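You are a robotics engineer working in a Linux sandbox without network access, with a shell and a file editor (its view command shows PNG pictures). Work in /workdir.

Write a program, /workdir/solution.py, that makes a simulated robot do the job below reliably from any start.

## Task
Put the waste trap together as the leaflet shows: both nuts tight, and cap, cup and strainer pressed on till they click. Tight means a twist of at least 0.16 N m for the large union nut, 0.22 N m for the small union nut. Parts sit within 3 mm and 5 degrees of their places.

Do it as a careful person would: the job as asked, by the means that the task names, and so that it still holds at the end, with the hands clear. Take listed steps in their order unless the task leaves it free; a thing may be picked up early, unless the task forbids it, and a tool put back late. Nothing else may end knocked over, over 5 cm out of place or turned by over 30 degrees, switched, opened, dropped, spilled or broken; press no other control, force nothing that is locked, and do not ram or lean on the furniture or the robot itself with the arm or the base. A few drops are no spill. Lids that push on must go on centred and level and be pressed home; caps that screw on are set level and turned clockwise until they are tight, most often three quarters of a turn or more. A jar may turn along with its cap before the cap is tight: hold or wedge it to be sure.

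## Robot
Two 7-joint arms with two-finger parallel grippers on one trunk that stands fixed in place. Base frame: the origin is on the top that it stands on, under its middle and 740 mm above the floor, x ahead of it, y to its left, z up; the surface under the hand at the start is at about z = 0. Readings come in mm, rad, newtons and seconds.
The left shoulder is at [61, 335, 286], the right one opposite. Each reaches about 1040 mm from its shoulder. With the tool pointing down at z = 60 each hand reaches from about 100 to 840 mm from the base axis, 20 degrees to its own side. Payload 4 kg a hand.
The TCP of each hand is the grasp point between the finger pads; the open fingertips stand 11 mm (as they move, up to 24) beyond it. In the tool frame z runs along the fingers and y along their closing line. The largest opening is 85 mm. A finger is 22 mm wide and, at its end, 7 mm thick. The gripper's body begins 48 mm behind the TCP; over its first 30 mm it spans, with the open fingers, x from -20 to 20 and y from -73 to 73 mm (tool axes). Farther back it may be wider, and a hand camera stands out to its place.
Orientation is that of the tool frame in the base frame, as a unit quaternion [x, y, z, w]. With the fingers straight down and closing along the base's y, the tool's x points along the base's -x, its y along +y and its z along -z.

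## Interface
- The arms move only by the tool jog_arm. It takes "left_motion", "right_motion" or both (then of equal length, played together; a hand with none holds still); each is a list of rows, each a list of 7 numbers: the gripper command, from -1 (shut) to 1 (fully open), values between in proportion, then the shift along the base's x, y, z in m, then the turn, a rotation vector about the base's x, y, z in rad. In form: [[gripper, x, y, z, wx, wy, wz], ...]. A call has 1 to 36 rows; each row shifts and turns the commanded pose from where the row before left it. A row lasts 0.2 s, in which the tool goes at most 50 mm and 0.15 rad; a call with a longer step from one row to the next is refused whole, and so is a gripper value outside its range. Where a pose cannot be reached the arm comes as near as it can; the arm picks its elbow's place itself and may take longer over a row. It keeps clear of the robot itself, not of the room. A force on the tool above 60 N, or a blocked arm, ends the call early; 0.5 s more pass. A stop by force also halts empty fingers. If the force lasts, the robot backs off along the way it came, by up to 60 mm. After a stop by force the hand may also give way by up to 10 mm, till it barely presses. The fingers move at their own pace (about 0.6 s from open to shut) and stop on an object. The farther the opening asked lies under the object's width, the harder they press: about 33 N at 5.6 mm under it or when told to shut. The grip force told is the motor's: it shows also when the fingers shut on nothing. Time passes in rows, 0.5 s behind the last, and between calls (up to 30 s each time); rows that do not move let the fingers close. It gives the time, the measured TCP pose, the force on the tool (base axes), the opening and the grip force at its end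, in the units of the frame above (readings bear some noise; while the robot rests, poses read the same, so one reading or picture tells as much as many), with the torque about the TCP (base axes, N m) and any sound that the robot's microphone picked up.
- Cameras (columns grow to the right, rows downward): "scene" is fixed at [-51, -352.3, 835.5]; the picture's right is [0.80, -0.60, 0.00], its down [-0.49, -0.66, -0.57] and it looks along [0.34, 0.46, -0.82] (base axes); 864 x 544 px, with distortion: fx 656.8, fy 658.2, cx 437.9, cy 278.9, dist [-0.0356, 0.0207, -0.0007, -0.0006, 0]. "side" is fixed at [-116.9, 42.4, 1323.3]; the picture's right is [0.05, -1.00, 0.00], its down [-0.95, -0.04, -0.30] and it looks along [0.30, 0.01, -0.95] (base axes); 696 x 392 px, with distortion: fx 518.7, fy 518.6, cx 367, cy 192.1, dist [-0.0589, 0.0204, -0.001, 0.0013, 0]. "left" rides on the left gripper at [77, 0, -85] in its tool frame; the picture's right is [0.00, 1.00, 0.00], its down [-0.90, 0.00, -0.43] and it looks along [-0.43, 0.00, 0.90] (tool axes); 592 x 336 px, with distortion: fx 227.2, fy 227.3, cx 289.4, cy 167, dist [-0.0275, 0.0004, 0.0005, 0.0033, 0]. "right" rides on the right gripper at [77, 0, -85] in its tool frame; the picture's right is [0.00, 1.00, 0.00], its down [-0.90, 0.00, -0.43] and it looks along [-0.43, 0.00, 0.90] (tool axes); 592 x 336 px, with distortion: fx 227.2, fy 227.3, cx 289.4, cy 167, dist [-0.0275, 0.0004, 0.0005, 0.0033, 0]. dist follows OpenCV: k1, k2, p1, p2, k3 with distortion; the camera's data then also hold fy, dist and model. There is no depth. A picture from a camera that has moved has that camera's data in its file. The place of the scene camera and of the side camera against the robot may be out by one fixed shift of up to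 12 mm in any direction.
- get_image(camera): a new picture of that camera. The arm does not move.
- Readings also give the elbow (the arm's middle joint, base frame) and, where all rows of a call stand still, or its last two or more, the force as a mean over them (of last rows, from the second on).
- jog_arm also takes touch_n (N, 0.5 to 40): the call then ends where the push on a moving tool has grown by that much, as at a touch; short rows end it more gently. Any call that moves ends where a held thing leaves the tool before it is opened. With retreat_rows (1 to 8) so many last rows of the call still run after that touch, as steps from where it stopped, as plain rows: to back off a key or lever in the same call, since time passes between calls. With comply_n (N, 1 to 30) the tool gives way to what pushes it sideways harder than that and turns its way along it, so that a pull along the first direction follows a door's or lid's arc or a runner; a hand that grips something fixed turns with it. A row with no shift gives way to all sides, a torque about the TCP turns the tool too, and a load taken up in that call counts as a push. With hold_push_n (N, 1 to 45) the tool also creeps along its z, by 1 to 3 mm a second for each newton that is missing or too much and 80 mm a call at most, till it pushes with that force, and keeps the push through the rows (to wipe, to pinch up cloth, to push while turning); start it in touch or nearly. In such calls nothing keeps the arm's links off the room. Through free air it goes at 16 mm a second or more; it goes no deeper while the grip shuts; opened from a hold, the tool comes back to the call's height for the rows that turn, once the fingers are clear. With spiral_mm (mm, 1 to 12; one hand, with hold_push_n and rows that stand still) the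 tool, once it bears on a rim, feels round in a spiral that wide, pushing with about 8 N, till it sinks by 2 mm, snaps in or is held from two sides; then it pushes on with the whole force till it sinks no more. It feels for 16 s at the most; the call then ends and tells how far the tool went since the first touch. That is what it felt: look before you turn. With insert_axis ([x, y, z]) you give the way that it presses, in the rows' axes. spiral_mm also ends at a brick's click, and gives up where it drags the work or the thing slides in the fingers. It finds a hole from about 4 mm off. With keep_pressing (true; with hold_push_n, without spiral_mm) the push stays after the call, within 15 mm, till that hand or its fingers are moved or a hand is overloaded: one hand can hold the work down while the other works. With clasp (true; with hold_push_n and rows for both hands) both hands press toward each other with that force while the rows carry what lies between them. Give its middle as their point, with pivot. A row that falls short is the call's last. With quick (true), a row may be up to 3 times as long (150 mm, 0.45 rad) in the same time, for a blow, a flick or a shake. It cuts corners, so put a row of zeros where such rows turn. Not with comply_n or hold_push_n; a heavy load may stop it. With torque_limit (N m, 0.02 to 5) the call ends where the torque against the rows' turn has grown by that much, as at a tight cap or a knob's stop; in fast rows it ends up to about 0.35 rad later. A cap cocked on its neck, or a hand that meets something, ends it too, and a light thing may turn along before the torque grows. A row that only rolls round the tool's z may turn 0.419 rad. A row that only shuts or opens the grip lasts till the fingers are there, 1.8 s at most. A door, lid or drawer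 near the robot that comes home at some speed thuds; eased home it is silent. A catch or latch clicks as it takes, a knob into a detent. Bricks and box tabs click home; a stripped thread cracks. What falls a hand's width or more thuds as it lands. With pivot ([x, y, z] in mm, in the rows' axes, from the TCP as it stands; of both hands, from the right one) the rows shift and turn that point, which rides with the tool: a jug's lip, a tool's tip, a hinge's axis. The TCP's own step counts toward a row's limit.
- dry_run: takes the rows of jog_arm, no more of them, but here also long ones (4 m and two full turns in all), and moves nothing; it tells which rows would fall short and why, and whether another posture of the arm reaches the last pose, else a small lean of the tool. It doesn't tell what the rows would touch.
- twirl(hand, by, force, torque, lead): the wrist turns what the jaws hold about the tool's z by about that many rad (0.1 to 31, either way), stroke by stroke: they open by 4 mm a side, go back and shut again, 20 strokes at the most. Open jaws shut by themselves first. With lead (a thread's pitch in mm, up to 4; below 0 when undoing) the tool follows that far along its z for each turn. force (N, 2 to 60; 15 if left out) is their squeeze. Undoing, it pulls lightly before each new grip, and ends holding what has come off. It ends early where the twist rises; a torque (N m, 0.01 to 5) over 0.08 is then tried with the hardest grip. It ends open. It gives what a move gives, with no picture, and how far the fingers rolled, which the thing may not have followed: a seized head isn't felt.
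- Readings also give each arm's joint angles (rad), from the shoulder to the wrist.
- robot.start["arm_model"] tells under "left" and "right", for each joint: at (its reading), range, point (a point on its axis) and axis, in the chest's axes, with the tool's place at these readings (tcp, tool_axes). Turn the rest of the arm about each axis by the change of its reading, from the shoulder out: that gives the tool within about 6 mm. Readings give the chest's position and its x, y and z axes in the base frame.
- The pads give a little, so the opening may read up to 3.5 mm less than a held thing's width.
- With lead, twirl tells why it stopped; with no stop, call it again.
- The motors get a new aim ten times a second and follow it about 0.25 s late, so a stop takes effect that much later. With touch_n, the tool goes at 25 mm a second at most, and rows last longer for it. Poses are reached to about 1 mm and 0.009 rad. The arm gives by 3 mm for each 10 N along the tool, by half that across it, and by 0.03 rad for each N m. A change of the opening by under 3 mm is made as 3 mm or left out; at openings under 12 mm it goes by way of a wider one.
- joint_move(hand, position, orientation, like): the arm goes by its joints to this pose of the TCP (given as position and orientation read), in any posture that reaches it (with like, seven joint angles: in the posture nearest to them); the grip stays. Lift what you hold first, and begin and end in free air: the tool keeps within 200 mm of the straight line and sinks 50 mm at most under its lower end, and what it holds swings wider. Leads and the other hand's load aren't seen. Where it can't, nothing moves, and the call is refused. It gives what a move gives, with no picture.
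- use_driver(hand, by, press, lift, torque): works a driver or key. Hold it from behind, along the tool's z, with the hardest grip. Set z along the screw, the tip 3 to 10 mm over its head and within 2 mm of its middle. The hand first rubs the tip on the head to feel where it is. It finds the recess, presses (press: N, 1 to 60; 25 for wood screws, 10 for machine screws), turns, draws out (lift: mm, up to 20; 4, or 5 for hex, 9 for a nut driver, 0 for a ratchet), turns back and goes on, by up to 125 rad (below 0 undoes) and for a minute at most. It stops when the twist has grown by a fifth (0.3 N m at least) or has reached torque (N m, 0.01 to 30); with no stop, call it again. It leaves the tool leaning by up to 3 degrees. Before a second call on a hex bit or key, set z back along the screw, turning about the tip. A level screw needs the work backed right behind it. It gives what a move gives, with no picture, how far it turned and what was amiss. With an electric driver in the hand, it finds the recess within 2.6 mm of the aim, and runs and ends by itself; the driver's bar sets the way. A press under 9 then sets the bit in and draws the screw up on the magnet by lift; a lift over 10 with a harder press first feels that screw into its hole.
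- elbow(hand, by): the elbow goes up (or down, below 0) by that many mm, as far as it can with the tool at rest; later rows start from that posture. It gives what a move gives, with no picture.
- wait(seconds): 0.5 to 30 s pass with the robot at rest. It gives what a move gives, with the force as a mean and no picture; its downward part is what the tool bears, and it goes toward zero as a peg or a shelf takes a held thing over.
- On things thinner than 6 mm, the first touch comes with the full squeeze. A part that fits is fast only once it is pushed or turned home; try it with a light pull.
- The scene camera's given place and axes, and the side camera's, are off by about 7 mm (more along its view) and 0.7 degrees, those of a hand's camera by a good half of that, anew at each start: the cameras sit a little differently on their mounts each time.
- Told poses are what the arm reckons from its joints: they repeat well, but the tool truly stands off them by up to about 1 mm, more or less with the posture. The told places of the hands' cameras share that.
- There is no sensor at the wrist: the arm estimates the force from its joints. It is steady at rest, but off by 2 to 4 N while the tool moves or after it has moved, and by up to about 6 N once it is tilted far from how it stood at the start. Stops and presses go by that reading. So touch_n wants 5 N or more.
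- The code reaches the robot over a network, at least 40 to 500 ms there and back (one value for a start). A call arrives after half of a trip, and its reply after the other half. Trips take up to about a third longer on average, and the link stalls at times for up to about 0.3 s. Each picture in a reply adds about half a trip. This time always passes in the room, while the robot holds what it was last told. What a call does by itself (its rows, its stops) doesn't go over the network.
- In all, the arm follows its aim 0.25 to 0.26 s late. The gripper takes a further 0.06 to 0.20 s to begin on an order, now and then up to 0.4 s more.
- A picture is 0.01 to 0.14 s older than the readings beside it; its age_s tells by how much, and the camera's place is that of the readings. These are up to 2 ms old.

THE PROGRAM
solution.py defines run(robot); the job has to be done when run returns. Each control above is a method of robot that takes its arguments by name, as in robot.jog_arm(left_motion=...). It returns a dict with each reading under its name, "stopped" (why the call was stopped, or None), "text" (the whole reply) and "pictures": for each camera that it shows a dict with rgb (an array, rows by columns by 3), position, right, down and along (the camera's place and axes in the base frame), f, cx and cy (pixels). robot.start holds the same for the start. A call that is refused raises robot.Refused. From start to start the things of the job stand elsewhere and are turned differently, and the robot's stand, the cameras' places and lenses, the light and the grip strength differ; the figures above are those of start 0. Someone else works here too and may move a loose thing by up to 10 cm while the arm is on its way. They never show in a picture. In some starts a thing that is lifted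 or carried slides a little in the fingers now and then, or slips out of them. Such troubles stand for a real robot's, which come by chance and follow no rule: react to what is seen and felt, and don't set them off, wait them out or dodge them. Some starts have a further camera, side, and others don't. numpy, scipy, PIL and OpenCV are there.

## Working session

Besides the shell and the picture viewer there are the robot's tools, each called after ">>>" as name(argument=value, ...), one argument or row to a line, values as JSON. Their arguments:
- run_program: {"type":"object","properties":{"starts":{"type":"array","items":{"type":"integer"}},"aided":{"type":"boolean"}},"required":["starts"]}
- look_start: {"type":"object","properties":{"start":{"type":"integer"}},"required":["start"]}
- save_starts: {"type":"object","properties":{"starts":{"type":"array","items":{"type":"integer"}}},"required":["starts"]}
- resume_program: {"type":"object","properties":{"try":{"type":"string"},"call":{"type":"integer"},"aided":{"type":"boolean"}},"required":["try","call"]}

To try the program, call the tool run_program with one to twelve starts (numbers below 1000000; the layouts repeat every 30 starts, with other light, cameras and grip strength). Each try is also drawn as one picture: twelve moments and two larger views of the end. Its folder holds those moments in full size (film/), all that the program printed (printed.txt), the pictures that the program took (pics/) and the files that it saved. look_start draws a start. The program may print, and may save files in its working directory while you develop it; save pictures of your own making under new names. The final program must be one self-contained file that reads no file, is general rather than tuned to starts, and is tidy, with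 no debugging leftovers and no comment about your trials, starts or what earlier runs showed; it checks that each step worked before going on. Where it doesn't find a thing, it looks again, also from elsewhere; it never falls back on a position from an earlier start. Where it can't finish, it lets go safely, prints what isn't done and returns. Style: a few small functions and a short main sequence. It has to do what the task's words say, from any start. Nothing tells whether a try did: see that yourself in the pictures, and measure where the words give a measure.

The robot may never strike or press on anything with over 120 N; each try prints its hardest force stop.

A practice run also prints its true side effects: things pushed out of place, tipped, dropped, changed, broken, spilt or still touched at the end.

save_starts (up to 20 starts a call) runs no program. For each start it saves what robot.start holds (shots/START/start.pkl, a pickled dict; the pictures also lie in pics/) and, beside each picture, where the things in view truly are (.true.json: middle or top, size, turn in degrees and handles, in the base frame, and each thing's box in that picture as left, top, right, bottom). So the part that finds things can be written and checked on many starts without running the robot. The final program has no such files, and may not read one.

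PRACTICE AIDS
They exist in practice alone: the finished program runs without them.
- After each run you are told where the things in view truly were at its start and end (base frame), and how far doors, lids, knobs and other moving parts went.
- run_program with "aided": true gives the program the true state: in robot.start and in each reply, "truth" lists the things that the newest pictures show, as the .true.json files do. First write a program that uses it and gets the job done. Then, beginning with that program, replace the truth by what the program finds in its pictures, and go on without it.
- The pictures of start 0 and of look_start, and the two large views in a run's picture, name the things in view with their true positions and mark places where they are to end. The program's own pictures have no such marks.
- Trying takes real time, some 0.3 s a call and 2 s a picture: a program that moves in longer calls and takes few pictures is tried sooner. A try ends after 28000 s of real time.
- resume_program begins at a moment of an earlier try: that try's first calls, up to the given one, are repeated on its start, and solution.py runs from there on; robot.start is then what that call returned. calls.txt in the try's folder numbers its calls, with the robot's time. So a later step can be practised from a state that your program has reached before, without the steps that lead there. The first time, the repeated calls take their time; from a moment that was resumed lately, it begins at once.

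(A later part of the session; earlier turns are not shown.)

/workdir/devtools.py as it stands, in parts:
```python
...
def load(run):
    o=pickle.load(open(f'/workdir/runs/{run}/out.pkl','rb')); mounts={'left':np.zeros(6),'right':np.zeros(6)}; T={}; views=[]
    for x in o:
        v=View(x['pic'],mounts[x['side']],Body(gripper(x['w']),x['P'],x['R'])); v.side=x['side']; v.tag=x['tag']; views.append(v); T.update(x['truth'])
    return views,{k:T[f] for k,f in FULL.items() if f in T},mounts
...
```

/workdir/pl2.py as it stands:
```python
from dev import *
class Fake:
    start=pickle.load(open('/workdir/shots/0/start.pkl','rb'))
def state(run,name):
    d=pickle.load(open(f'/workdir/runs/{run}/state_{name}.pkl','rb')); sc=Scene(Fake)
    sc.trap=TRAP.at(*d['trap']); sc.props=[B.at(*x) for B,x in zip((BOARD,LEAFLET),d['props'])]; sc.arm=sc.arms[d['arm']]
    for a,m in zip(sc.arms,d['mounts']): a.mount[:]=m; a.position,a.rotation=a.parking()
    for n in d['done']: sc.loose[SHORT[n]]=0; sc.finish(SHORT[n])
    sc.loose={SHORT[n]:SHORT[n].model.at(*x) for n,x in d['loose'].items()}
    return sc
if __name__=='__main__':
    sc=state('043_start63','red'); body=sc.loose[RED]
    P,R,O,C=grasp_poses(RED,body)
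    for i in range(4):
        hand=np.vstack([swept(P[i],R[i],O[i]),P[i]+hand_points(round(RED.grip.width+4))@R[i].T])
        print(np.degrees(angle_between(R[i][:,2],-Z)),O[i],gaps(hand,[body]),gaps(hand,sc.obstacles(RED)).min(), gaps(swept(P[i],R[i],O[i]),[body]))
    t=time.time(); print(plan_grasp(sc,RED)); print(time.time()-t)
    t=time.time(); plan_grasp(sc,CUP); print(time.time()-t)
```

```bash
cd /workdir; cat src/f_plan.py src/g_job.py
```

```text
# ---------------------------------------------------------------- choosing how to hold and to place

Grasp = namedtuple('Grasp', 'cost arm grip position rotation opening')
APPROACH = 55  # how far back along the fingers a grasp begins
SLACK = 10  # how much wider than a part the fingers open to let it go
REGRASP = 20  # the cost of setting a part down to take it anew


def crowding(points, bodies):
    """A cost that grows as the points come near the bodies' solids and is infinite where they touch."""
    nearest = gaps(points, bodies)
    return 2 * np.exp(-nearest / 4).sum() if nearest.min() > 0.6 else np.inf


def swept(position, rotation, opening):
    """The points that the hand passes on its way down and along its fingers to a pose."""
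    way = [-back * rotation[:, 2] + up * Z for back, up in ((0, 0), (12, 0), (30, 0), (APPROACH, 0), (APPROACH, 40), (0, 40))]
    return (position + np.array(way)[:, None] + hand_points(round(opening)) @ rotation.T).reshape(-1, 3)


def holding(held, centre, tilt=0):
    """Tool poses, one for each heading, that put a held body's centre there and give it that tilt."""
    rotations = upright_tool(HEADINGS)
    axes = rotations @ held.axis
    rotations = turn(swing(axes, np.sin(tilt) * unit(axes * [1, 1, 0]) + np.cos(tilt) * Z)) @ rotations
    return centre - rotations @ held.centre, rotations


def best_pose(arm, positions, rotations, opening, bodies, rise=APPROACH):
    """The pose that suits the arm best and that the open hand can reach and leave, as (cost, position, rotation)."""
    costs = (arm.strain(positions, rotations) + arm.strain(positions + rise * Z, rotations)
             + 0.05 * arm.effort(positions, rotations) + np.where(rotations[:, 2, 2] < -0.45, 0, np.inf))
    best, cost = cheapest(costs, lambda i: crowding(swept(positions[i], rotations[i], opening), bodies))
    return cost, positions[best or 0], rotations[best or 0]


def hover_height(scene, part):
    """How far above its seat a part is held while it is lined up."""
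    return scene.top() + 22 + part.shape.half - part.seat[2]


def plan_placing(scene, arm, part, held):
    return best_pose(arm, *holding(held, scene.seat(part).centre + part.travel * Z), part.grip.width + SLACK,
                     scene.obstacles(part), hover_height(scene, part))


def plan_sighting(scene, part, position, rotation):
    """A place near the one over the seat from which the camera sees the seat past the hand and its load."""
    arm, ahead = scene.arm, unit(rotation[:, 0] * [1, 1, 0])
    probes = scene.seat(part).centre + (part.travel - part.shape.half) * Z + part.shape.radius * CIRCLE
    probes[:, 2] = np.maximum(probes[:, 2], 113)
    places = position + lattice([0, -25, -50], [0, -30, 30]) @ [ahead, np.cross(Z, ahead)]

    def drawback(i):
        if gaps(places[i] + arm.points(0) @ rotation.T, scene.obstacles()).min() < 10:
            return np.inf
        hand = [Body(gripper(arm.opening), places[i], rotation), arm.held.carried(places[i], rotation)]
        return 4 * hidden(places[i] + rotation @ CAMERA, probes, hand).mean()

    costs = norm(places - position) / 50 + arm.strain(places, np.tile(rotation, (len(places), 1, 1)))
    return places[np.argmin([cost + drawback(i) for i, cost in enumerate(costs)])]


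def grasp_poses(part, grip, body):
    """Tool poses all round a part, with their openings and what speaks against them."""
    spins, pitches, walls, depths, slacks = lattice(
        HEADINGS, grip.pitches, sorted({grip.wall, -grip.wall}), [1, 0.55] if grip.beyond else [1], [16, 8]).T
    level = unit(np.cross(Z, body.axis) + 1e-6 * Y)
    rotations = np.c_[np.cross(level, body.axis), level, body.axis] @ upright_tool(spins) @ turn(pitches[:, None] * Y)
    corners = 0 * spins if grip.beyond else 11 * np.sign(pitches)
    offsets = np.c_[corners, walls, grip.beyond * depths - fingertip(grip.width)]
    positions = body.centre + (grip.height - part.shape.half) * body.axis + np.einsum('nij,nj->ni', rotations, offsets)
    slants = angle_between(rotations[..., 2], -Z)
    costs = (4 * abs(pitches) + 1.5 * slants + 3 * abs(rotations[:, 2, 1]) + 3 * (1 - depths) + (16 - slacks) / 8
             + np.where(slants < 1, 0, np.inf))
    return positions, rotations, grip.span + slacks, costs


def grasps_with(scene, part, grip, body):
    """For each arm, the best way to take a part that lies so with that grip."""
    others = scene.obstacles(part)
    positions, rotations, openings, costs = grasp_poses(part, grip, body)

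    @lru_cache(None)
    def placing(arm, centre, axis):
        detour = REGRASP + 15 * max(0, np.arccos(-axis[2]) - 1)
        return min(detour, plan_placing(scene, arm, part, part.at(centre, np.array(axis)))[0] if grip is part.grip else np.inf)

    def surcharge(arm, i):
        position, rotation = positions[i], rotations[i]
        coming = swept(position, rotation, openings[i])
        near, shut = (position + hand_points(round(width + 4)) @ rotation.T for width in (grip.span, grip.width))
        cost = crowding(np.vstack([coming, shut]), others) + 0.3 * crowding(np.vstack([coming, near]), [body])
        centre, axis = (body.centre - position) @ rotation, body.axis @ rotation
        return cost if cost == np.inf else cost + placing(arm, tuple(centre.round()), tuple(axis.round(2)))

    for arm in scene.arms:
        reach = arm.strain(positions, rotations) + arm.strain(positions - APPROACH * rotations[..., 2], rotations)
        change = 1.5 * (arm is not scene.arm) + 0.05 * arm.effort(positions, rotations)
        best, cost = cheapest(costs + reach + change, lambda i: surcharge(arm, i))
        if best is not None:
            yield Grasp(cost, arm, grip, positions[best], rotations[best], openings[best])


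def best_grasp(scene, part, body):
    """The best way to take a part, if at all possible so that it can go straight onto the trap, or None."""
    grasps = list(grasps_with(scene, part, part.grip, body))
    if part.spare and all(grasp.cost > REGRASP for grasp in grasps):
        grasps += grasps_with(scene, part, part.spare, body)
    return min(grasps, key=lambda grasp: grasp.cost, default=None)


def plan_grasp(scene, part):
    grasp = best_grasp(scene, part, scene.loose[part])
    if grasp is None:
        raise Mishap('the fingers find no room round it')
    return grasp


def free_spots(scene, part):
    """Level spots for a part on the board or the table, the roomy and near ones first. They keep well off the part that is due."""
    spots, rim = [], (part.shape.reach + 12) * CIRCLE
    for spot in lattice(np.arange(230, 460, 28.), np.arange(-330, 360, 28.), LEVELS[:2]):
        level = ((scene.props[0].distance(spot * [1, 1, 0] + rim + 4 * Z) < 0) == (spot[2] > 0)).all()
        if level and gaps(spot + rim + 20 * Z, [scene.trap, *scene.props]).min() > 15:
            room = min([70] + [norm((body.centre - spot)[:2]) - other.shape.reach - part.shape.reach - 50 * (other is scene.due())
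                               for other, body in scene.loose.items() if other is not part])
            spots += [(norm(spot - scene.arm.position) / 4 - room, spot)] * int(room > 20)
    return [spot for _, spot in sorted(spots, key=lambda each: each[0])]


def plan_parking(scene, part):
    """Where to set the held part down so that it can best be taken again, as the tool's pose and the part's.

    It goes upright if the hand allows, else so tilted that it falls upright, else on its side.
    """
    arm, spots, choices = scene.arm, free_spots(scene, part), []
    for tilt in [0, 0.5, np.pi / 2] if part.shape.half < part.shape.radius else [0, np.pi / 2]:
        for spot in spots:
            centre = spot + (part.depth([0, 0, np.cos(tilt)]) + 4 * (tilt > 1)) * Z
            cost, position, rotation = best_pose(arm, *holding(arm.held, centre, tilt), arm.hold.span + SLACK, scene.obstacles(part))
            if cost < 6:
                body = arm.held.carried(position, rotation) if tilt > 1 else part.at(spot + part.shape.half * Z)
                grasp = best_grasp(scene, part, body)
                choices.append((cost + (grasp.cost if grasp else 99), position, rotation, body))
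                if len(choices) > 9 or grasp and grasp.cost < REGRASP:
                    break
        if choices:
            return min(choices, key=lambda choice: choice[0])[1:]
    raise Mishap('there is no free spot to set it down')


# ---------------------------------------------------------------- the steps

TRIES = 10


def pick_up(scene, part):
    scene.use(plan_grasp(scene, part).arm)
    views = scene.look_round(scene.loose[part].centre, 2 if scene.loose[part].axis[2] > 0.7 else 4, 70, part)
    scene.confirm(part, views, doubt=True)
    (_, arm, grip, position, rotation, opening), planned = plan_grasp(scene, part), scene.loose[part]
    held = planned.seen_from(position, rotation)
    scene.use(arm)
    arm.travel(position - APPROACH * rotation[:, 2], rotation, scene.obstacles(), opening)
    scene.confirm(part, views + [arm.look()])
    position = position + scene.loose[part].centre - planned.centre
    arm.settle(position - APPROACH * rotation[:, 2], rotation)
    arm.feel(position, 6)
    if norm(position - arm.position) > 3:
        raise Mishap('the fingers met something on their way')
    if part is GASKET:
        arm.shift(-6 * Z, step=1.2, touch_n=6)
    elif part is BLUE and planned.axis[2] < 1:  # lying askew, it can rock away under the fingertips
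        arm.shift(2 * rotation[:, 2])
    arm.grip(0)
    if abs(arm.opening - grip.width) > min(4, grip.width / 2):
        raise Mishap('the fingers did not close on it')
    arm.held, arm.hold = held.moved((position - arm.position)[2] * rotation[2]), grip
    if arm.shift(25 * Z, step=5, touch_n=10):
        let_go(arm)
        scene.sounds.append('snap')
        raise Mishap('it holds fast against a light pull')
    del scene.loose[part]


def let_go(arm):
    opening = arm.hold.span + SLACK if arm.held else arm.opening + SLACK * (arm.squeeze > 5)
    arm.held = None
    arm.grip(opening)
    arm.shift(-30 * arm.rotation[:, 2], step=5, touch_n=20)


def set_down(scene, part):
    arm = scene.arm
    position, rotation, body = plan_parking(scene, part)
    arm.travel(position + 30 * Z, rotation, scene.obstacles())
    arm.shift(position - 10 * Z - arm.position, step=4, touch_n=5)
    scene.loose[part] = body
    let_go(arm)


def measure_load(arm, part, view):
    """Measures how the part lies in the fingers, which keep it from rolling unless they hold it by its wall."""
    twists, roll = np.kron(np.eye(2), arm.rotation.T)[:5], 0.03 if part.grip.wall else 1e-4
    spreads = [1, 0.8, 0.6, roll, 0.03], [5, 1.5, 4, roll, 0.12]
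    if part is RED:  # half hidden by a finger, whose edges mislead
        view, twists, spreads = view.reddened(), np.eye(6)[:5], [[2, 2, 0.6, 0.04, 0.04]] * 2
    as_taken, slid = (refine([view], arm.load(), twists, spread) for spread in spreads)
    body, quality = slid if slid[1] > as_taken[1] + 0.12 else as_taken
    if quality < 0.17 or abs(arm.opening - part.grip.width) > 2.5:
        raise Mishap('it does not lie in the fingers as it should')
    arm.held = body.seen_from(arm.position, arm.rotation)


def line_up(scene, part, rotation):
    """Brings the held part upright over its seat, by views that show both."""
    arm = scene.arm

    def hover():
        return scene.seat(part).centre + hover_height(scene, part) * Z - rotation @ arm.held.centre

    for _ in range(4):
        expected = hover()
        arm.travel(plan_sighting(scene, part, expected, rotation), rotation, scene.obstacles())
        view = arm.look()
        measure_load(arm, part, view)
        scene.track_trap([view], [arm.load()])
        if part in GOES_ON:
            scene.track_top(view, GOES_ON[part], [arm.load()])
        tilt = swing(arm.load().axis, Z)
        rotation = turn(tilt * (norm(tilt) > 0.035)) @ arm.rotation
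        if norm((hover() - expected)[:2]) < 5 and norm(tilt) < 0.1:
            return arm.settle(hover(), rotation)
    raise Mishap('it does not line up with its seat')


def lower(scene, part):
    """Lowers the held part to where it rests. Where it is held up, it is nudged and then feels round for the way."""
    arm = scene.arm

    def held_up(step, force):
        rest = part.seat[2] + part.travel
        arm.shift((rest - 3 - arm.load().centre[2]) * Z, step=step, touch_n=force)
        return arm.load().centre[2] > rest + 5

    if held_up(5, 6) and held_up(1.5, 12):
        arm.jog([0 * Z] * 2, [0 * Z] * 2, hold_push_n=10, spiral_mm=3, insert_axis=[0, 0, -1])
        if held_up(5, 6):
            raise Mishap('it does not go on')
        scene.trap = scene.trap.moved((arm.load().centre - scene.seat(part).centre) * [1, 1, 0])


def hook_on(scene, part):
    """Slips a ring over its tube like a button through its hole: one side first, which then guides the rest on."""
    arm, bore = scene.arm, part.shape.profile[0, 0]
    centre, pull = scene.seat(part).centre + part.travel * Z, -1 if part is RED else -1.7

    def pose(side, beyond, above, tilt):
        """The tool's pose that dips the ring toward a side, with the edge of its bore there that far from the rim."""
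        lip, tilted = bore * side - part.shape.half * Z, turn(tilt * np.cross(Z, side))
        rotation = turn(swing(arm.load().axis, tilted @ Z)) @ arm.rotation
        return centre + lip + beyond * side + above * Z - tilted @ lip - rotation @ arm.held.centre, rotation

    sides = unit(np.outer([1, -1], arm.rotation[:, 0] * [1, 1, 0]))
    side = sides[arm.strain(*map(np.array, zip(*[pose(side, 0, 0, 0.34) for side in sides]))).argmin()]
    for stage in (2.5, 6, 0.34), (2.5, -4, 0.34), (pull, -4, 0.34), (pull, -4, 0.08):
        position, rotation = pose(side, *stage)
        arm.shift(position - arm.position, turns_between(arm.rotation, rotation), step=2)
    position, rotation = pose(side, pull, -9, 0.03)
    arm.shift(position - arm.position, turns_between(arm.rotation, rotation), step=2, touch_n=5)


def put_on(scene, part):
    """Takes the held part to the trap, or sets it down for a better grasp. Tells whether it is on the trap."""
    arm = scene.arm
    cost, _, rotation = plan_placing(scene, arm, part, arm.held)
    if cost == np.inf or arm.hold is not part.grip:
        set_down(scene, part)
        return False
    line_up(scene, part, rotation)
    (hook_on if part in SEALS else lower)(scene, part)
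    scene.loose[part] = arm.load()
    let_go(arm)
    return True


def reach_down(scene, part, opening, tips, aside=0 * Z, clear=False):
    """Brings the upright hand down the part's axis until the fingertips are at that height or, unless the way has to be clear, touch.

    Returns the pose that it came from.
    """
    arm = scene.arm
    goal = np.r_[scene.seat(part).centre[:2], tips + fingertip(opening)] + aside
    rise = max(scene.top(), scene.loose[part].centre[2] + part.shape.reach) + 12 - tips
    cost, position, rotation = best_pose(arm, np.tile(goal, (len(HEADINGS), 1)), upright_tool(HEADINGS), opening,
                                         [FURNITURE, *scene.clutter(part)], rise)
    if cost == np.inf:
        raise Mishap('the hand cannot get over it')
    arm.travel(position + rise * Z, rotation, scene.obstacles(), opening)
    arm.settle(position + rise * Z, rotation)
    arm.feel(arm.position - rise * Z, 6)
    if clear and arm.position[2] > goal[2] + 4:
        raise Mishap('the fingers met something on their way')
    return position + rise * Z, rotation


def flip_on(scene, part):
    """Tips a ring that hangs by one side of its tube's rim over toward the other side."""
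    side = unit((scene.loose[part].centre - scene.seat(part).centre) * [1, 1, 0])
    rim = part.seat[2] - part.shape.half + part.travel
    reach_down(scene, part, 0, rim + 3, 28 * side)
    scene.arm.shift(-30 * side, step=3, touch_n=6)
    scene.arm.shift(25 * Z)


def ease_over(scene):
    """Levels the small ring where it is wedged on the hose's shoulder, with the fingers close round the neck above it."""
    neck, shoulder = HOSE.shape.profile[3]
    origin = reach_down(scene, RED, 2 * neck + SLACK, HOSE.seat[2] + shoulder + 9)
    scene.arm.grip(2 * neck + 1)
    scene.arm.shift(-11 * Z, step=1.5)
    scene.arm.grip(2 * neck + SLACK)
    scene.arm.settle(*origin, tolerance=2)


def press(scene, part):
    """Pushes the part home with the fingertips. Tells whether it has clicked, if it is to.

    A ring that is jammed askew on its tube's rim is first tamped flush with it.
    """
    arm, bottom = scene.arm, part.seat[2] - part.shape.half
    _, above, tilt = scene.offset(part)
    jammed = part in SEALS and above > part.travel - 14
    if jammed and tilt > 0.6:
        flip_on(scene, part)
    if part is RED and not jammed and above > 15:
        ease_over(scene)
    for opening, height in [(part.push[0] - 10, part.travel)] * int(jammed) + [part.push]:
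        origin = reach_down(scene, part, opening, bottom + height - 1)
        arm.jog([0 * Z] * 10, [0 * Z] * 10, hold_push_n=34 if part in CLICKING else 8)
        if part in SEALS:
            arm.grip(2 * part.shape.radius + SLACK)
        arm.settle(*origin, tolerance=2)
    return part not in CLICKING or scene.sounds[-1:] in (['snap'], ['click'])


def proof_twist(arm, torque):
    """Whether what is between the fingers bears that torque clockwise."""
    opening = arm.opening
    arm.grip(0)
    borne = arm.jog([0 * Z] * 20, [-0.006 * Z] * 20, torque_limit=torque)
    arm.grip(opening)
    return borne


def screw(scene, part):
    """Turns the nut clockwise. Tells whether it has come tight."""
    arm, grip, torque = scene.arm, part.grip, part.twist + 0.13
    bottom = scene.loose[part].centre[2] - part.shape.half
    above, _ = reach_down(scene, part, grip.width + SLACK, bottom + grip.height - grip.beyond + 1, clear=True)
    tight = any('torque asked' in arm.call('twirl', hand=arm.side, by=15, force=15, torque=torque, lead=2.5)['text']
                for _ in range(2))
    tight = tight and proof_twist(arm, torque)
    arm.shift(above - arm.position)
    return tight


def square_up(scene, part):
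    """Centres the gasket, so that it drops over the cup's lip, by nipping it and the equally wide cup both ways."""
    arm, width = scene.arm, 2 * part.shape.radius
    above, _ = reach_down(scene, part, width + SLACK, part.seat[2] - 10, clear=True)
    for last in False, True:
        arm.grip(width - 2)
        arm.grip(width + SLACK)
        if not last:
            arm.shift(0 * Z, np.sign(arm.sign * arm.joints[6] + 1e-6) * np.pi / 2 * Z)
    arm.shift(above - arm.position)
    return True


def engaged(scene, part):
    """Whether the part is so far onto its place that pushing or turning takes it home."""
    beside, above, tilt = scene.offset(part)
    if part in SEALS:
        return beside < 5 + 8 * tilt and above < part.travel + 3
    return beside < 5 and above < 10 and tilt < (0.4 if part in NUTS else 0.15)


def seated(scene, part):
    """Whether the part is at its place. A nut's thread keeps it true, so that only its height can be wrong."""
    beside, above, tilt = scene.offset(part)
    if part in NUTS:
        return engaged(scene, part) and above < 4
    return np.hypot(beside, above - 0.5) < 2.8 and tilt < (0.15 if part in SEALS else 0.085)


def advance(scene, part, afresh):
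    """Takes a part as far toward its seat as it goes in one try. Tubes and sealing rings mostly drop home by themselves."""
    if afresh:
        scene.sounds.clear()
        pick_up(scene, part)
        if not put_on(scene, part):
            return
    drive_home = screw if part in NUTS else square_up if part is GASKET else press
    fast = afresh and part in TUBES + SEALS or drive_home(scene, part)
    scene.inspect(part)
    if part not in scene.loose:
        raise Mishap('it does not show on the trap', scene.seat(part).centre)
    if fast and seated(scene, part):
        scene.finish(part)


def in_the_way(scene, part):
    """A loose part that has to be set aside before this one can be taken, or None."""
    body, cleared = scene.loose[part], copy(scene)
    cleared.loose = {other: scene.loose[other] for other in scene.loose if other is not part}
    for other in [None, *sorted(cleared.loose, key=lambda each: norm(scene.loose[each].centre - body.centre))[:3]]:
        cleared.loose.pop(other, None)
        if best_grasp(cleared, part, body):
            return other
    return None


def recover(scene, part, mishap):
    """Frees the hand and looks for the part afresh: on the trap, where things went wrong, and all over the table."""
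    arm = scene.arm
    if arm.held:
        arm.shift(max(0, scene.seat(part).centre[2] + hover_height(scene, part) - arm.load().centre[2]) * Z)
        set_down(scene, part)
        return
    let_go(arm)
    if abs(arm.joints[2]) > 0.8:
        arm.shift(max(0, scene.top() + 140 - arm.position[2]) * Z)
        arm.unfold(arm.position, arm.rotation)
    place = scene.loose.pop(part).centre if part in scene.loose else mishap.place
    if place is None or norm((place - scene.seat(part).centre)[:2]) < 45:
        scene.inspect(part)
    if place is not None and part not in scene.loose:
        scene.search(place)
    if part not in scene.loose:
        scene.survey(RANDOM.uniform([-40, -40, 0], [0, 80, 60]))


def install(scene, part):
    """Tries until the part is home. One that a further push has not moved on is taken off and put on anew."""
    mishap, handled, afresh = None, part, True
    for _ in range(TRIES):
        try:
            if mishap:
                recover(scene, handled, mishap)
            mishap, handled = None, part
            if scene.sounds[-1:] == ['pop'] and CUP in scene.done and not all(install(scene, each) for each in scene.reopen(CUP)):
                return False
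            if part not in scene.loose:
                raise Mishap('it is nowhere to be seen')
            stuck = not afresh and part not in NUTS and best_grasp(scene, part, scene.loose[part]) is not None
            afresh = stuck or not engaged(scene, part)
            handled = afresh and in_the_way(scene, part) or part
            if handled is part:
                advance(scene, part, afresh)
            else:
                pick_up(scene, handled)
                set_down(scene, handled)
        except Mishap as trouble:
            mishap = trouble
            print(f'{handled.name}: {mishap}')
        if part in scene.done:
            return True
    return False


def prepare(scene):
    """Unfolds the arms and finds the things. Tells whether that has worked."""
    for attempt in range(4):
        try:
            for arm in scene.arms:
                arm.unfold(*arm.parking())
            scene.survey(RANDOM.uniform([-40, -40, 0], [0, 80, 60]) * (attempt > 0))
            return True
        except Mishap as mishap:
            print(f'first look: {mishap}')
    return False


def withdraw(scene):
    """Lowers what is still held until it rests, lets it go, and takes the hand away."""
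    arm = scene.arm
    try:
        if arm and arm.held:
            arm.shift(-arm.load().centre[2] * Z, step=5, touch_n=6)
            let_go(arm)
        scene.use(None)
    except Mishap as mishap:
        print(f'the hand is not parked: {mishap}')


def run(robot):
    scene = Scene(robot)
    finished = prepare(scene) and all(install(scene, part) for part in PARTS)
    withdraw(scene)
    print('The trap is assembled.' if finished else 'Not done: ' + ', '.join(part.name for part in PARTS if part not in scene.done))
```

```bash
cd /workdir; cat hooks.py batch.py wrapper.py vw.py t35.py t36.py t38.py; ls runs | tail -30
```

```text
import functools, traceback, inspect as _inspect
_LOG=open('log.txt','w',buffering=1); _PK=open('views.pkl','wb'); _S=dict(t=0,stack=[],n=0,truth={},scene=None,part=None,calls=0)
def log(*a): print(f"{_S['t']:6.1f}",' '*len(_S['stack']),*a,file=_LOG)
def _fmt(x):
    if isinstance(x,Part): return NAME[x]
    if isinstance(x,Body): return f'<{x.centre.round(1)} t{tiltof(x)}>'
    if isinstance(x,Grasp): return f'G({x.arm.side} {x.position.round(1)} slant {np.degrees(angle_between(x.rotation[:,2],-Z)):.0f} open {x.opening:.0f} span {x.grip.span} h {x.grip.height} cost {x.cost:.1f} {x.arm.postures(x.position[None],x.rotation[None])[0]})'
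    if isinstance(x,(tuple,)): return '('+', '.join(map(_fmt,x))+')'
    if isinstance(x,(float,np.floating)): return f'{x:.2f}'
    if isinstance(x,(bool,np.bool_,int,str)): return str(x)
    if isinstance(x,np.ndarray) and x.size<=9: return str(x.round(1).ravel())
    if isinstance(x,dict): return '{'+', '.join(f'{_fmt(k)}:{_fmt(v)}' for k,v in x.items())+'}'
    return ''
def _save(sc,part):
    pose=lambda b:(b.centre,b.rotation)
    pickle.dump(dict(trap=pose(sc.trap),props=[pose(b) for b in sc.props],loose={NAME[p]:pose(b) for p,b in sc.loose.items()},done=[NAME[p] for p in sc.done],mounts=[a.mount for a in sc.arms],arm=sc.arms.index(sc.arm)),open(f'state_{NAME[part]}.pkl','wb'))
def restore(robot,run,name):
    d=pickle.load(open(f'/workdir/runs/{run}/state_{name}.pkl','rb')); robot.start=robot.wait(seconds=0.5); sc=Scene(robot)
    sc.trap=TRAP.at(*d['trap']); sc.props=[B.at(*x) for B,x in zip((BOARD,LEAFLET),d['props'])]; sc.arm=sc.arms[d['arm']]
    for a,m in zip(sc.arms,d['mounts']): a.mount[:]=m
    for n in d['done']: sc.loose[SHORT[n]]=0; sc.finish(SHORT[n])
    sc.loose={SHORT[n]:SHORT[n].model.at(*x) for n,x in d['loose'].items()}
    return sc
def resume(robot,run,name,last='strainer'):
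    sc=restore(robot,run,name)
    for p in PARTS[PARTS.index(SHORT[name]):PARTS.index(SHORT[last])+1]:
        if not install(sc,p): break
    sc.use(None); print('done',[NAME[p] for p in sc.done])
def _wrap(f,name,enter=True):
    @functools.wraps(f)
    def g(*a,**k):
        for x in a:
            if isinstance(x,Scene): _S['scene']=x
            if isinstance(x,Part) and name=='install': _S['part']=x; _save(_S['scene'],x)
        if enter: log('>',name,*[s for s in map(_fmt,a) if s],f"[call {_S['calls']}]")
        _S['stack'].append(name)
        try: r=f(*a,**k)
        except Mishap as e: _S['stack'].pop(); log('!',name,e.args[0]); raise
        _S['stack'].pop()
        if _fmt(r): log('<',name,_fmt(r))
        return r
    return g
for _n in 'install advance recover pick_up put_on set_down line_up lower hook_on press screw square_up proof_twist flip_on ease_over'.split():
    if _n in globals(): globals()[_n]=_wrap(globals()[_n],_n)
for _n in 'plan_grasp find_parts in_the_way agreement plan_parking seated engaged'.split():
    if _n in globals(): globals()[_n]=_wrap(globals()[_n],_n,False)
for _n in 'survey search calibrate confirm inspect track_trap track_top'.split(): setattr(Scene,_n,_wrap(getattr(Scene,_n),_n))
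Scene.offset=_wrap(Scene.offset,'offset',False)
_refine=refine
def refine(views,body,twists,spread,others=(),mount=None,search=True):
    r,q=_refine(views,body,twists,spread,others,mount,search)
    if 'find_parts' not in _S['stack'] and 'agreement' not in _S['stack']:
        log(f'refine v{[v.n for v in views][-4:]} solids {len(body.solids)} {_fmt(r)} d{(r.centre-body.centre).round(1)} rot{np.degrees(turns_between(body.rotation,r.rotation)).round(1)} q {q:.2f}','' if mount is None else mount*[1,1,1,57,57,57])
        pickle.dump(('fit',[v.n for v in views],list(_S['stack']),_S['part'] and NAME[_S['part']],len(body.solids),r.centre,r.rotation,q),_PK); _PK.flush()
    return r,q
_note=Arm.note
def _note2(self,reply):
    _note(self,reply); _S['t']=reply['time_s']; _S['reply']=reply; _S['calls']+=reply['time_s']>0
    if reply['time_s']>0 and not reply.get('pictures'):
        extra=[l[:160] for l in reply['text'].split('\n') if not l.startswith(('left_','right_','time_s','chest','left joints','right joints','truth','stops so far'))]
        log('.',self.side[0],self.position,'f',np.array(reply[self.side+'_ft_force']),'mz',reply[self.side+'_moment'][2],'w',self.opening,self.squeeze,'q3 %.1f q7 %.1f'%(self.joints[2],self.joints[6]),extra or '')
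    return reply
Arm.note=_note2
_look=Arm.look
def _look2(self):
    rb=self.robot
    class P:
        def get_image(_,**k): _S['reply']=rb.get_image(**k); _S['calls']+=1; return _S['reply']
    self.robot=P(); v=_look(self); self.robot=rb; v.n=_S['n']; _S['n']+=1; r=_S['reply']; T={t['name']:t for t in r.get('truth',[])}; _S['truth'].update(T)
    pickle.dump(('view',dict(n=v.n,tag=list(_S['stack']),part=_S['part'] and NAME[_S['part']],side=self.side,pic=r['pictures'][self.side],P=self.position,R=self.rotation,w=self.opening,truth=T,mount=self.mount.copy())),_PK); _PK.flush()
    t=_S['part'] and T.get(_S['part'].name); tr=T.get('bottle trap')
    log('view',v.n,t and (t['centre'],t['tilt']) or '',tr and ('trap',true_trap(tr).centre.round(1),tr['yaw']) or '')
    return v
Arm.look=_look2
_run=run
def run(robot):
    t=time.time()
    try: (globals().get('experiment') or _run)(robot)
    except Exception: log(traceback.format_exc()); print(traceback.format_exc()[-500:])
    print('sim',_S['t'],'real',round(time.time()-t),'cpu',round(time.process_time()),'views',_S['n'])
exec(open('/workdir/dev.py').read().replace("/tmp/SRC.py","SRC.py"))
exec(open('/workdir/hooks.py').read())
TRIES=8
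def experiment(robot):
    scene = Scene(robot)
    for arm in scene.arms: arm.unfold(*arm.parking())
    scene.survey()
    NEED={RED:HOSE,SMALL_NUT:RED,CAP:SMALL_NUT,BLUE:PIPE,LARGE_NUT:BLUE,CUP:LARGE_NUT,GASKET:CUP,STRAINER:GASKET}
    for part in PARTS:
        if part in NEED and NEED[part] not in scene.done: continue
        if not install(scene, part) and scene.arm.held: break
    scene.use(None)
    print('not done:', [NAME[part] for part in PARTS if part not in scene.done])
exec(open('/workdir/dev.py').read().replace("/tmp/SRC.py","SRC.py"))
exec(open('/workdir/hooks.py').read())
from dev import *
def read(run):
    f=open(f'/workdir/runs/{run}/views.pkl','rb'); V={}; F=[]; M={'left':np.zeros(6),'right':np.zeros(6)}
    while True:
        try: x=pickle.load(f)
        except Exception: break
        if x[0]=='fit': F.append(x[1:]); continue
        d=x[1]; V[d['n']]=d; M[d['side']][:]=d['mount']
    class L(dict):
        def __missing__(s,n):
            d=V[n]; v=View(d['pic'],M[d['side']],Body(gripper(d['w']),d['P'],d['R'])); v.__dict__.update(n=n,tag=d['tag'],part=d['part'],truth=d['truth'],side=d['side'],w=d['w']); return v
    return L(),V,F
if __name__=='__main__':
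    L,V,F=read(sys.argv[1]); ims=[]
    for n in map(int,sys.argv[2:]):
        v=L[n]; B=[]
        for ns,st,part,k,c,R,q in F:
            if n in ns and k==1 and part and 'survey' not in st: B=[SHORT[part].model.at(c,R)]
        ims.append(draw(v,B,box=(146,20,300,260),z=1.7)); cv2.putText(ims[-1],str(n),(5,20),0,.7,(0,255,255),2)
    sheet(ims,min(3,len(ims)))
from vw import *
from PIL import Image
L,V,F=read('052_start262')
ims=[]
for n in (0,2,3,4):
    v=L[n]; c=(np.dstack([v.colour('neutral'),v.colour('green'),v.colour('neutral')])*255).astype(np.uint8); ims.append(np.hstack([v.rgb,c]))
Image.fromarray(np.vstack(ims)).save('v/b.png')
from vw import *
import sys
def first_views(run,n=16):
    f=open(f'/workdir/runs/{run}/views.pkl','rb'); out=[]
    while len(out)<n:
        try: x=pickle.load(f)
        except Exception: break
        if x[0]=='view': out.append(x[1])
    return out
def chroma(c):
    l=np.log(c+8); return np.stack([l[...,0]-l[...,1],l[...,2]-l[...,1]],-1)
if __name__=='__main__':
  R=[]
  for run in sorted(os.path.basename(r) for r in glob.glob('runs/04[3-9]*')+glob.glob('runs/05*') if os.path.exists(r+'/views.pkl')):
    D=first_views(run)
    if len(D)<10 or D[0]['tag'][-1:]!=['survey']: continue
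    T={}
    for d in D: T.update(d['truth'])
    if 'bottle trap' not in T: continue
    trap=true_trap(T['bottle trap']); b=T['green work board']; board=BOARD.at((*b['centre'][:2],0),turn(np.radians(b['yaw']+90)*Z))
    for side in 'left','right':
        acc={k:[] for k in('finger','white','plate','board','wood')}
        for d in D:
            if d['side']!=side or 'calibrate' in d['tag']: continue
            v=View(d['pic'],np.zeros(6),Body(gripper(d['w']),d['P'],d['R']))
            hand=cv2.erode(1-v.clear_of([]),np.ones((19,19)))>0; acc['finger'].append(v.smooth[hand])
            def take(k,P,occ):
                P=P[v.shows(P,occ)]
                if len(P): acc[k].append(lookup(v.smooth,*v.project(P).T))
            take('white',trap.point(np.vstack([32.5*CIRCLE+z*Z for z in(35,50,65)]+[[[x,0,73] for x in range(40,80,3)]])),[trap])
            take('plate',trap.point(lattice(np.arange(-40,135,10.),[-50,-45,45,50],[16.5])),[trap])
            take('board',board.point(lattice(np.arange(-110,111,20.),np.arange(-260,261,20.),[8.5])),[trap])
            take('wood',board.point(lattice(np.arange(-150,151,20.),[-400,-360,360,400],[.5])),[trap])
        if not acc['finger']: continue
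        row=[]
        for k in acc:
            c=np.vstack(acc[k]); ok=c.max(1)<235; row+= [*np.median(chroma(c[ok]),0),np.median(c[:,1])]
        R.append((run,side,row))
  pickle.dump(R,open('/tmp/casts.pkl','wb'))
  A=np.array([r[2] for r in R]); names=['finger','white','plate','board','wood']; print(len(A))
  for i,k in enumerate(names):
    x=A[:,3*i:3*i+3]; print(k,'mean',x.mean(0),'sd',x.std(0),'min',x.min(0),'max',x.max(0))
  for i,k in enumerate(names):
    print(k,[ (kk,[ (round(np.polyfit(A[:,3*i+c],A[:,3*j+c],1)[0],2),round(np.std(A[:,3*j+c]-np.polyval(np.polyfit(A[:,3*i+c],A[:,3*j+c],1),A[:,3*i+c])),3)) for c in(0,1)]) for j,kk in enumerate(names) if kk!=k])
  for r in R:
    if '262' in r[0]: print(r[:2],np.round(r[2],2))
from t36 import *
from PIL import Image
rows=[]
for s in sorted(map(int,os.listdir('shots'))):
    st=pickle.load(open(f'shots/{s}/start.pkl','rb'))
    for side in 'left','right':
        P=np.array(st[side+'_position'],float); R=Rotation.from_quat(st[side+'_orientation']).as_matrix()
        v=View(st['pictures'][side],np.zeros(6),Body(gripper(85),P,R))
        hand=cv2.erode(1-v.clear_of([]),np.ones((19,19)))>0; f=np.median(chroma(v.smooth[hand]),0)
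        raw=st['pictures'][side]['rgb'].astype(np.float32); noise=np.median(abs(raw-cv2.GaussianBlur(raw,(0,0),1.5))[hand])
        g=v.smooth[...,1]; rows.append((s,side=='left',*f,np.median(g[hand]),np.median(g[~hand]),noise,(v.rgb.max(2)>250).mean()))
A=np.array(rows,float); np.set_printoptions(precision=3)
print(len(A)); print('pct',np.percentile(A[:,2:],[0,2,10,50,90,98,100],axis=0))
for c in (2,3,5,6,7):
    o=np.argsort(A[:,c]); print(c,[(int(A[i,0]),int(A[i,1]),round(A[i,c],2)) for i in [*o[:4],*o[-4:]]])
049_start183
049_start185
049_start187
049_start191
049_start193
050_start212
050_start213
050_start215
050_start217
050_start219
050_start221
050_start223
050_start230
050_start233
050_start235
050_start237
050_start239
051_start223
052_start240
052_start241
052_start244
052_start246
052_start248
052_start250
052_start252
052_start255
052_start257
052_start258
052_start262
052_start268
```

```bash
cd /workdir; cat dev.py; cat ed.py; python t35.py; ls runs/052_start262 runs/052_start262/pics | head -40
```

```text
import pickle, glob, json, sys, time, os
os.environ.setdefault('OPENBLAS_NUM_THREADS','1')
SRC=''.join(open(f).read() for f in sorted(glob.glob('/workdir/src/*.py')))
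open('/tmp/SRC.py','w').write(SRC)
exec(compile(SRC,'/tmp/SRC.py','exec'))
exec(open('/workdir/devtools.py').read())
def sub(p,*pairs):
    s=open(p).read()
    for a,b in pairs:
        assert a in s,(p,a)
        s=s.replace(a,b)
    open(p,'w').write(s)
runs/052_start262:
SRC.py
calls.txt
film
film.png
log.txt
pics
printed.txt
solution.py
views.pkl

runs/052_start262/pics:
000_left.json
000_left.png
000_right.json
000_right.png
000_scene.json
000_scene.png
000_side.json
000_side.png
006_left.json
006_left.png
008_left.json
008_left.png
011_left.json
011_left.png
013_left.json
013_left.png
016_left.json
016_left.png
018_left.json
018_left.png
021_left.json
021_left.png
023_left.json
023_left.png
026_left.json
026_left.png
029_left.json
029_left.png
```

View /workdir/v/b.png

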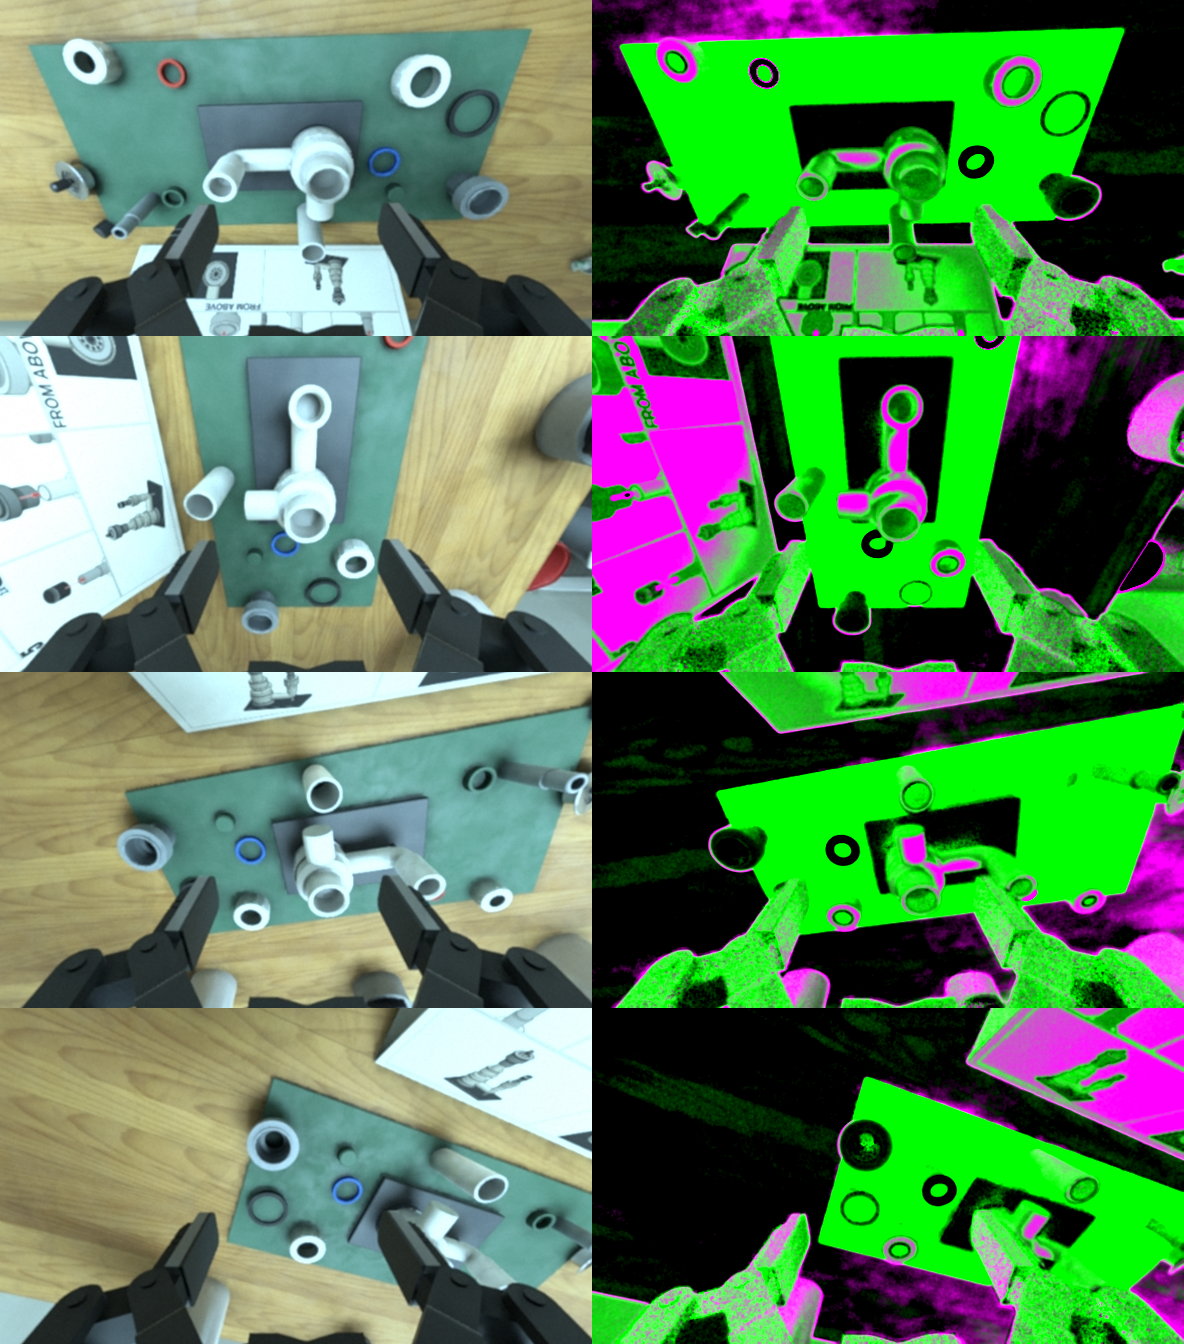

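```bash
cd /workdir; cat devtools.py; python - <<'E'
import pickle,numpy as np
np.set_printoptions(precision=3,suppress=True,linewidth=200)
R=pickle.load(open('/tmp/casts.pkl','rb'))
A=np.array([r[2] for r in R]); names=['finger','white','plate','board','wood']; print(len(A))
for i,k in enumerate(names):
    x=A[:,3*i:3*i+3]; print(k,'mean',x.mean(0),'sd',x.std(0),'min',x.min(0),'max',x.max(0))
i=0
for j,kk in enumerate(names):
    print(kk,[(round(np.polyfit(A[:,3*i+c],A[:,3*j+c],1)[0],2),round(np.std(A[:,3*j+c]-np.polyval(np.polyfit(A[:,3*i+c],A[:,3*j+c],1),A[:,3*i+c])),3)) for c in(0,1)])
for r in R:
    if '262' in r[0]: print(r[:2],np.round(r[2],2))
E
cat t32.py
```

```text
np.set_printoptions(precision=2,suppress=True,linewidth=160,legacy='1.25')
SHORT=dict(hose=HOSE,pipe=PIPE,red=RED,blue=BLUE,lnut=LARGE_NUT,snut=SMALL_NUT,cap=CAP,cup=CUP,gasket=GASKET,strainer=STRAINER)
NAME={p:k for k,p in SHORT.items()}
FULL={**{k:p.name for k,p in SHORT.items()},'trap':'bottle trap','board':'green work board','leaflet':'waste trap leaflet'}
def load(run):
    o=pickle.load(open(f'/workdir/runs/{run}/out.pkl','rb')); mounts={'left':np.zeros(6),'right':np.zeros(6)}; T={}; views=[]
    for x in o:
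        v=View(x['pic'],mounts[x['side']],Body(gripper(x['w']),x['P'],x['R'])); v.side=x['side']; v.tag=x['tag']; views.append(v); T.update(x['truth'])
    return views,{k:T[f] for k,f in FULL.items() if f in T},mounts
def draw(v,bodies,box=None,z=3,occ=(),col=(255,0,255),centre=None,size=60,show=True):
    if centre is not None:
        u=v.project(np.array(centre,float)); box=(int(np.clip(u[0],-500,1500)-size),int(np.clip(u[1],-500,1500)-size),2*size,2*size)
    if box is None: box=(0,0,*v.size)
    im=cv2.warpAffine(v.rgb[:,:,::-1].copy(),np.array([[z,0,-box[0]*z],[0,z,-box[1]*z]],float),(int(box[2]*z),int(box[3]*z)),flags=cv2.INTER_CUBIC)
    for b in bodies:
        P,_=Body(b.solids,b.centre,b.rotation).outline(v.eye)
        if show: P=P[v.shows(P,[*bodies,*occ])]
        for p in np.clip((v.project(P)-box[:2])*z,-1e4,1e4): cv2.circle(im,(int(p[0]*8),int(p[1]*8)),7,col,-1,cv2.LINE_AA,3)
    return im
def sheet(ims,cols,name='a'):
    ims=list(ims)
    while len(ims)%cols: ims.append(ims[0]*0)
    cv2.imwrite(f'/workdir/v/{name}.png',np.vstack([np.hstack(ims[i:i+cols]) for i in range(0,len(ims),cols)]))
def true_trap(t):
    a=np.radians(t['yaw']); R=turn(a*Z)
    return TRAP.at(np.array([*t['centre'][:2],0])+R@[-45,-1,0],R)
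def old_scene(run):
    views,T,m=load(run); S=pickle.load(open('/workdir/scene.pkl','rb'))[run]
    for k in m: m[k][:]=S[0][k]
    tr,bo,le=[B.at(*x) for B,x in zip((TRAP,BOARD,LEAFLET),S[1:])]
    return views,T,(tr,bo if bo.rotation[0,0]>0 else bo.moved(0,np.pi*Z),le)
tiltof=lambda b: round(float(np.degrees(angle_between(b.axis,Z))),1)
yawof=lambda b: round(float(np.degrees(np.arctan2(b.rotation[1,0],b.rotation[0,0]))),1)
143
finger mean [ 0.103 -0.17  40.629] sd [0.041 0.039 5.164] min [-0.182 -0.262 23.37 ] max [ 0.18   0.003 63.292]
white mean [  0.042  -0.122 141.164] sd [ 0.036  0.042 24.574] min [-0.21  -0.238 95.577] max [  0.117   0.031 213.403]
plate mean [ 0.019 -0.042 89.927] sd [ 0.037  0.035 14.314] min [-0.241 -0.12  50.945] max [  0.092   0.105 134.344]
board mean [ -0.209  -0.214 121.043] sd [ 0.037  0.038 11.719] min [-0.458 -0.294 81.544] max [ -0.133  -0.055 156.547]
wood mean [  0.278  -0.471 146.146] sd [ 0.036  0.049 21.376] min [  0.033  -0.581 100.627] max [  0.359  -0.351 207.535]
finger [(np.float64(1.0), np.float64(0.0)), (np.float64(1.0), np.float64(0.0))]
white [(np.float64(0.84), np.float64(0.01)), (np.float64(0.79), np.float64(0.028))]
plate [(np.float64(0.87), np.float64(0.01)), (np.float64(0.86), np.float64(0.009))]
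board [(np.float64(0.79), np.float64(0.018)), (np.float64(0.93), np.float64(0.009))]
wood [(np.float64(0.75), np.float64(0.019)), (np.float64(0.73), np.float64(0.039))]
('052_start262', 'left') [ -0.18   0.    48.41  -0.21   0.03 153.41  -0.24   0.1  124.01  -0.46  -0.06 145.4    0.03  -0.35 159.02]
from vw import *
from pl2 import state
import sys
def colour_new(self,name):
    logs = np.log(self.smooth + 8)
    red, blue = logs[..., 0] - logs[..., 1] - 0.04, logs[..., 2] - logs[..., 1] + 0.10
    if name=='blue': return ramp(blue-0.5*red,0.25,0.5)
    return _c(self,name)
def colour_dil(self,name):
    c=colour_new(self,name)
    return cv2.dilate(c,np.array([[0,1,0],[1,1,1],[0,1,0]],np.uint8)) if name in('red','blue') else c
_c=View.colour
runs=[os.path.basename(r) for r in sorted(glob.glob('runs/046*')+glob.glob('runs/049*'))]
for run in runs[int(sys.argv[1])::2]:
    L,V,F=read(run); sc=state(run,'hose')
    groups=[];last=None
    for n in V:
        tag=V[n]['tag'][-1] if V[n]['tag'] else ''
        if 'calibrate' in V[n]['tag']: continue
        if tag!=last: groups.append((tag,[]))
        groups[-1][1].append(n); last=tag
    for tag,ns in [g for g in groups if g[0] in('survey','search')][:4]:
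        views=[L[n] for n in ns]
        for part in BLUE,RED:
            T=[V[n]['truth'][part.name] for n in ns if part.name in V[n]['truth']]
            if not T or T[-1]['centre'][2]>60: continue
            c=np.array(T[-1]['centre']); out=[]
            low,high=np.clip(np.r_[c[:2],0]+np.outer([-150,150],[1,1,1]),*TABLE)
            for f in _c,colour_dil:
                View.colour=f
                vol=Volume(views,part.colour,low,high,2.5,[])
                C=sorted(candidates_for(part,views,vol,[sc.trap,*sc.props]),key=lambda e:-e[0])
                good=[e[0] for e in C if norm(e[2].centre-c)<4]; bad=[e[0] for e in C if norm(e[2].centre-c)>12]
                out.append(f'{max(good,default=0):.2f}/{max(bad,default=0):.2f}')
            print(run,tag,NAME[part],c,*out,'dist',norm(np.mean([v.eye for v in views],0)[:2]-c[:2]).round(),flush=True)
```

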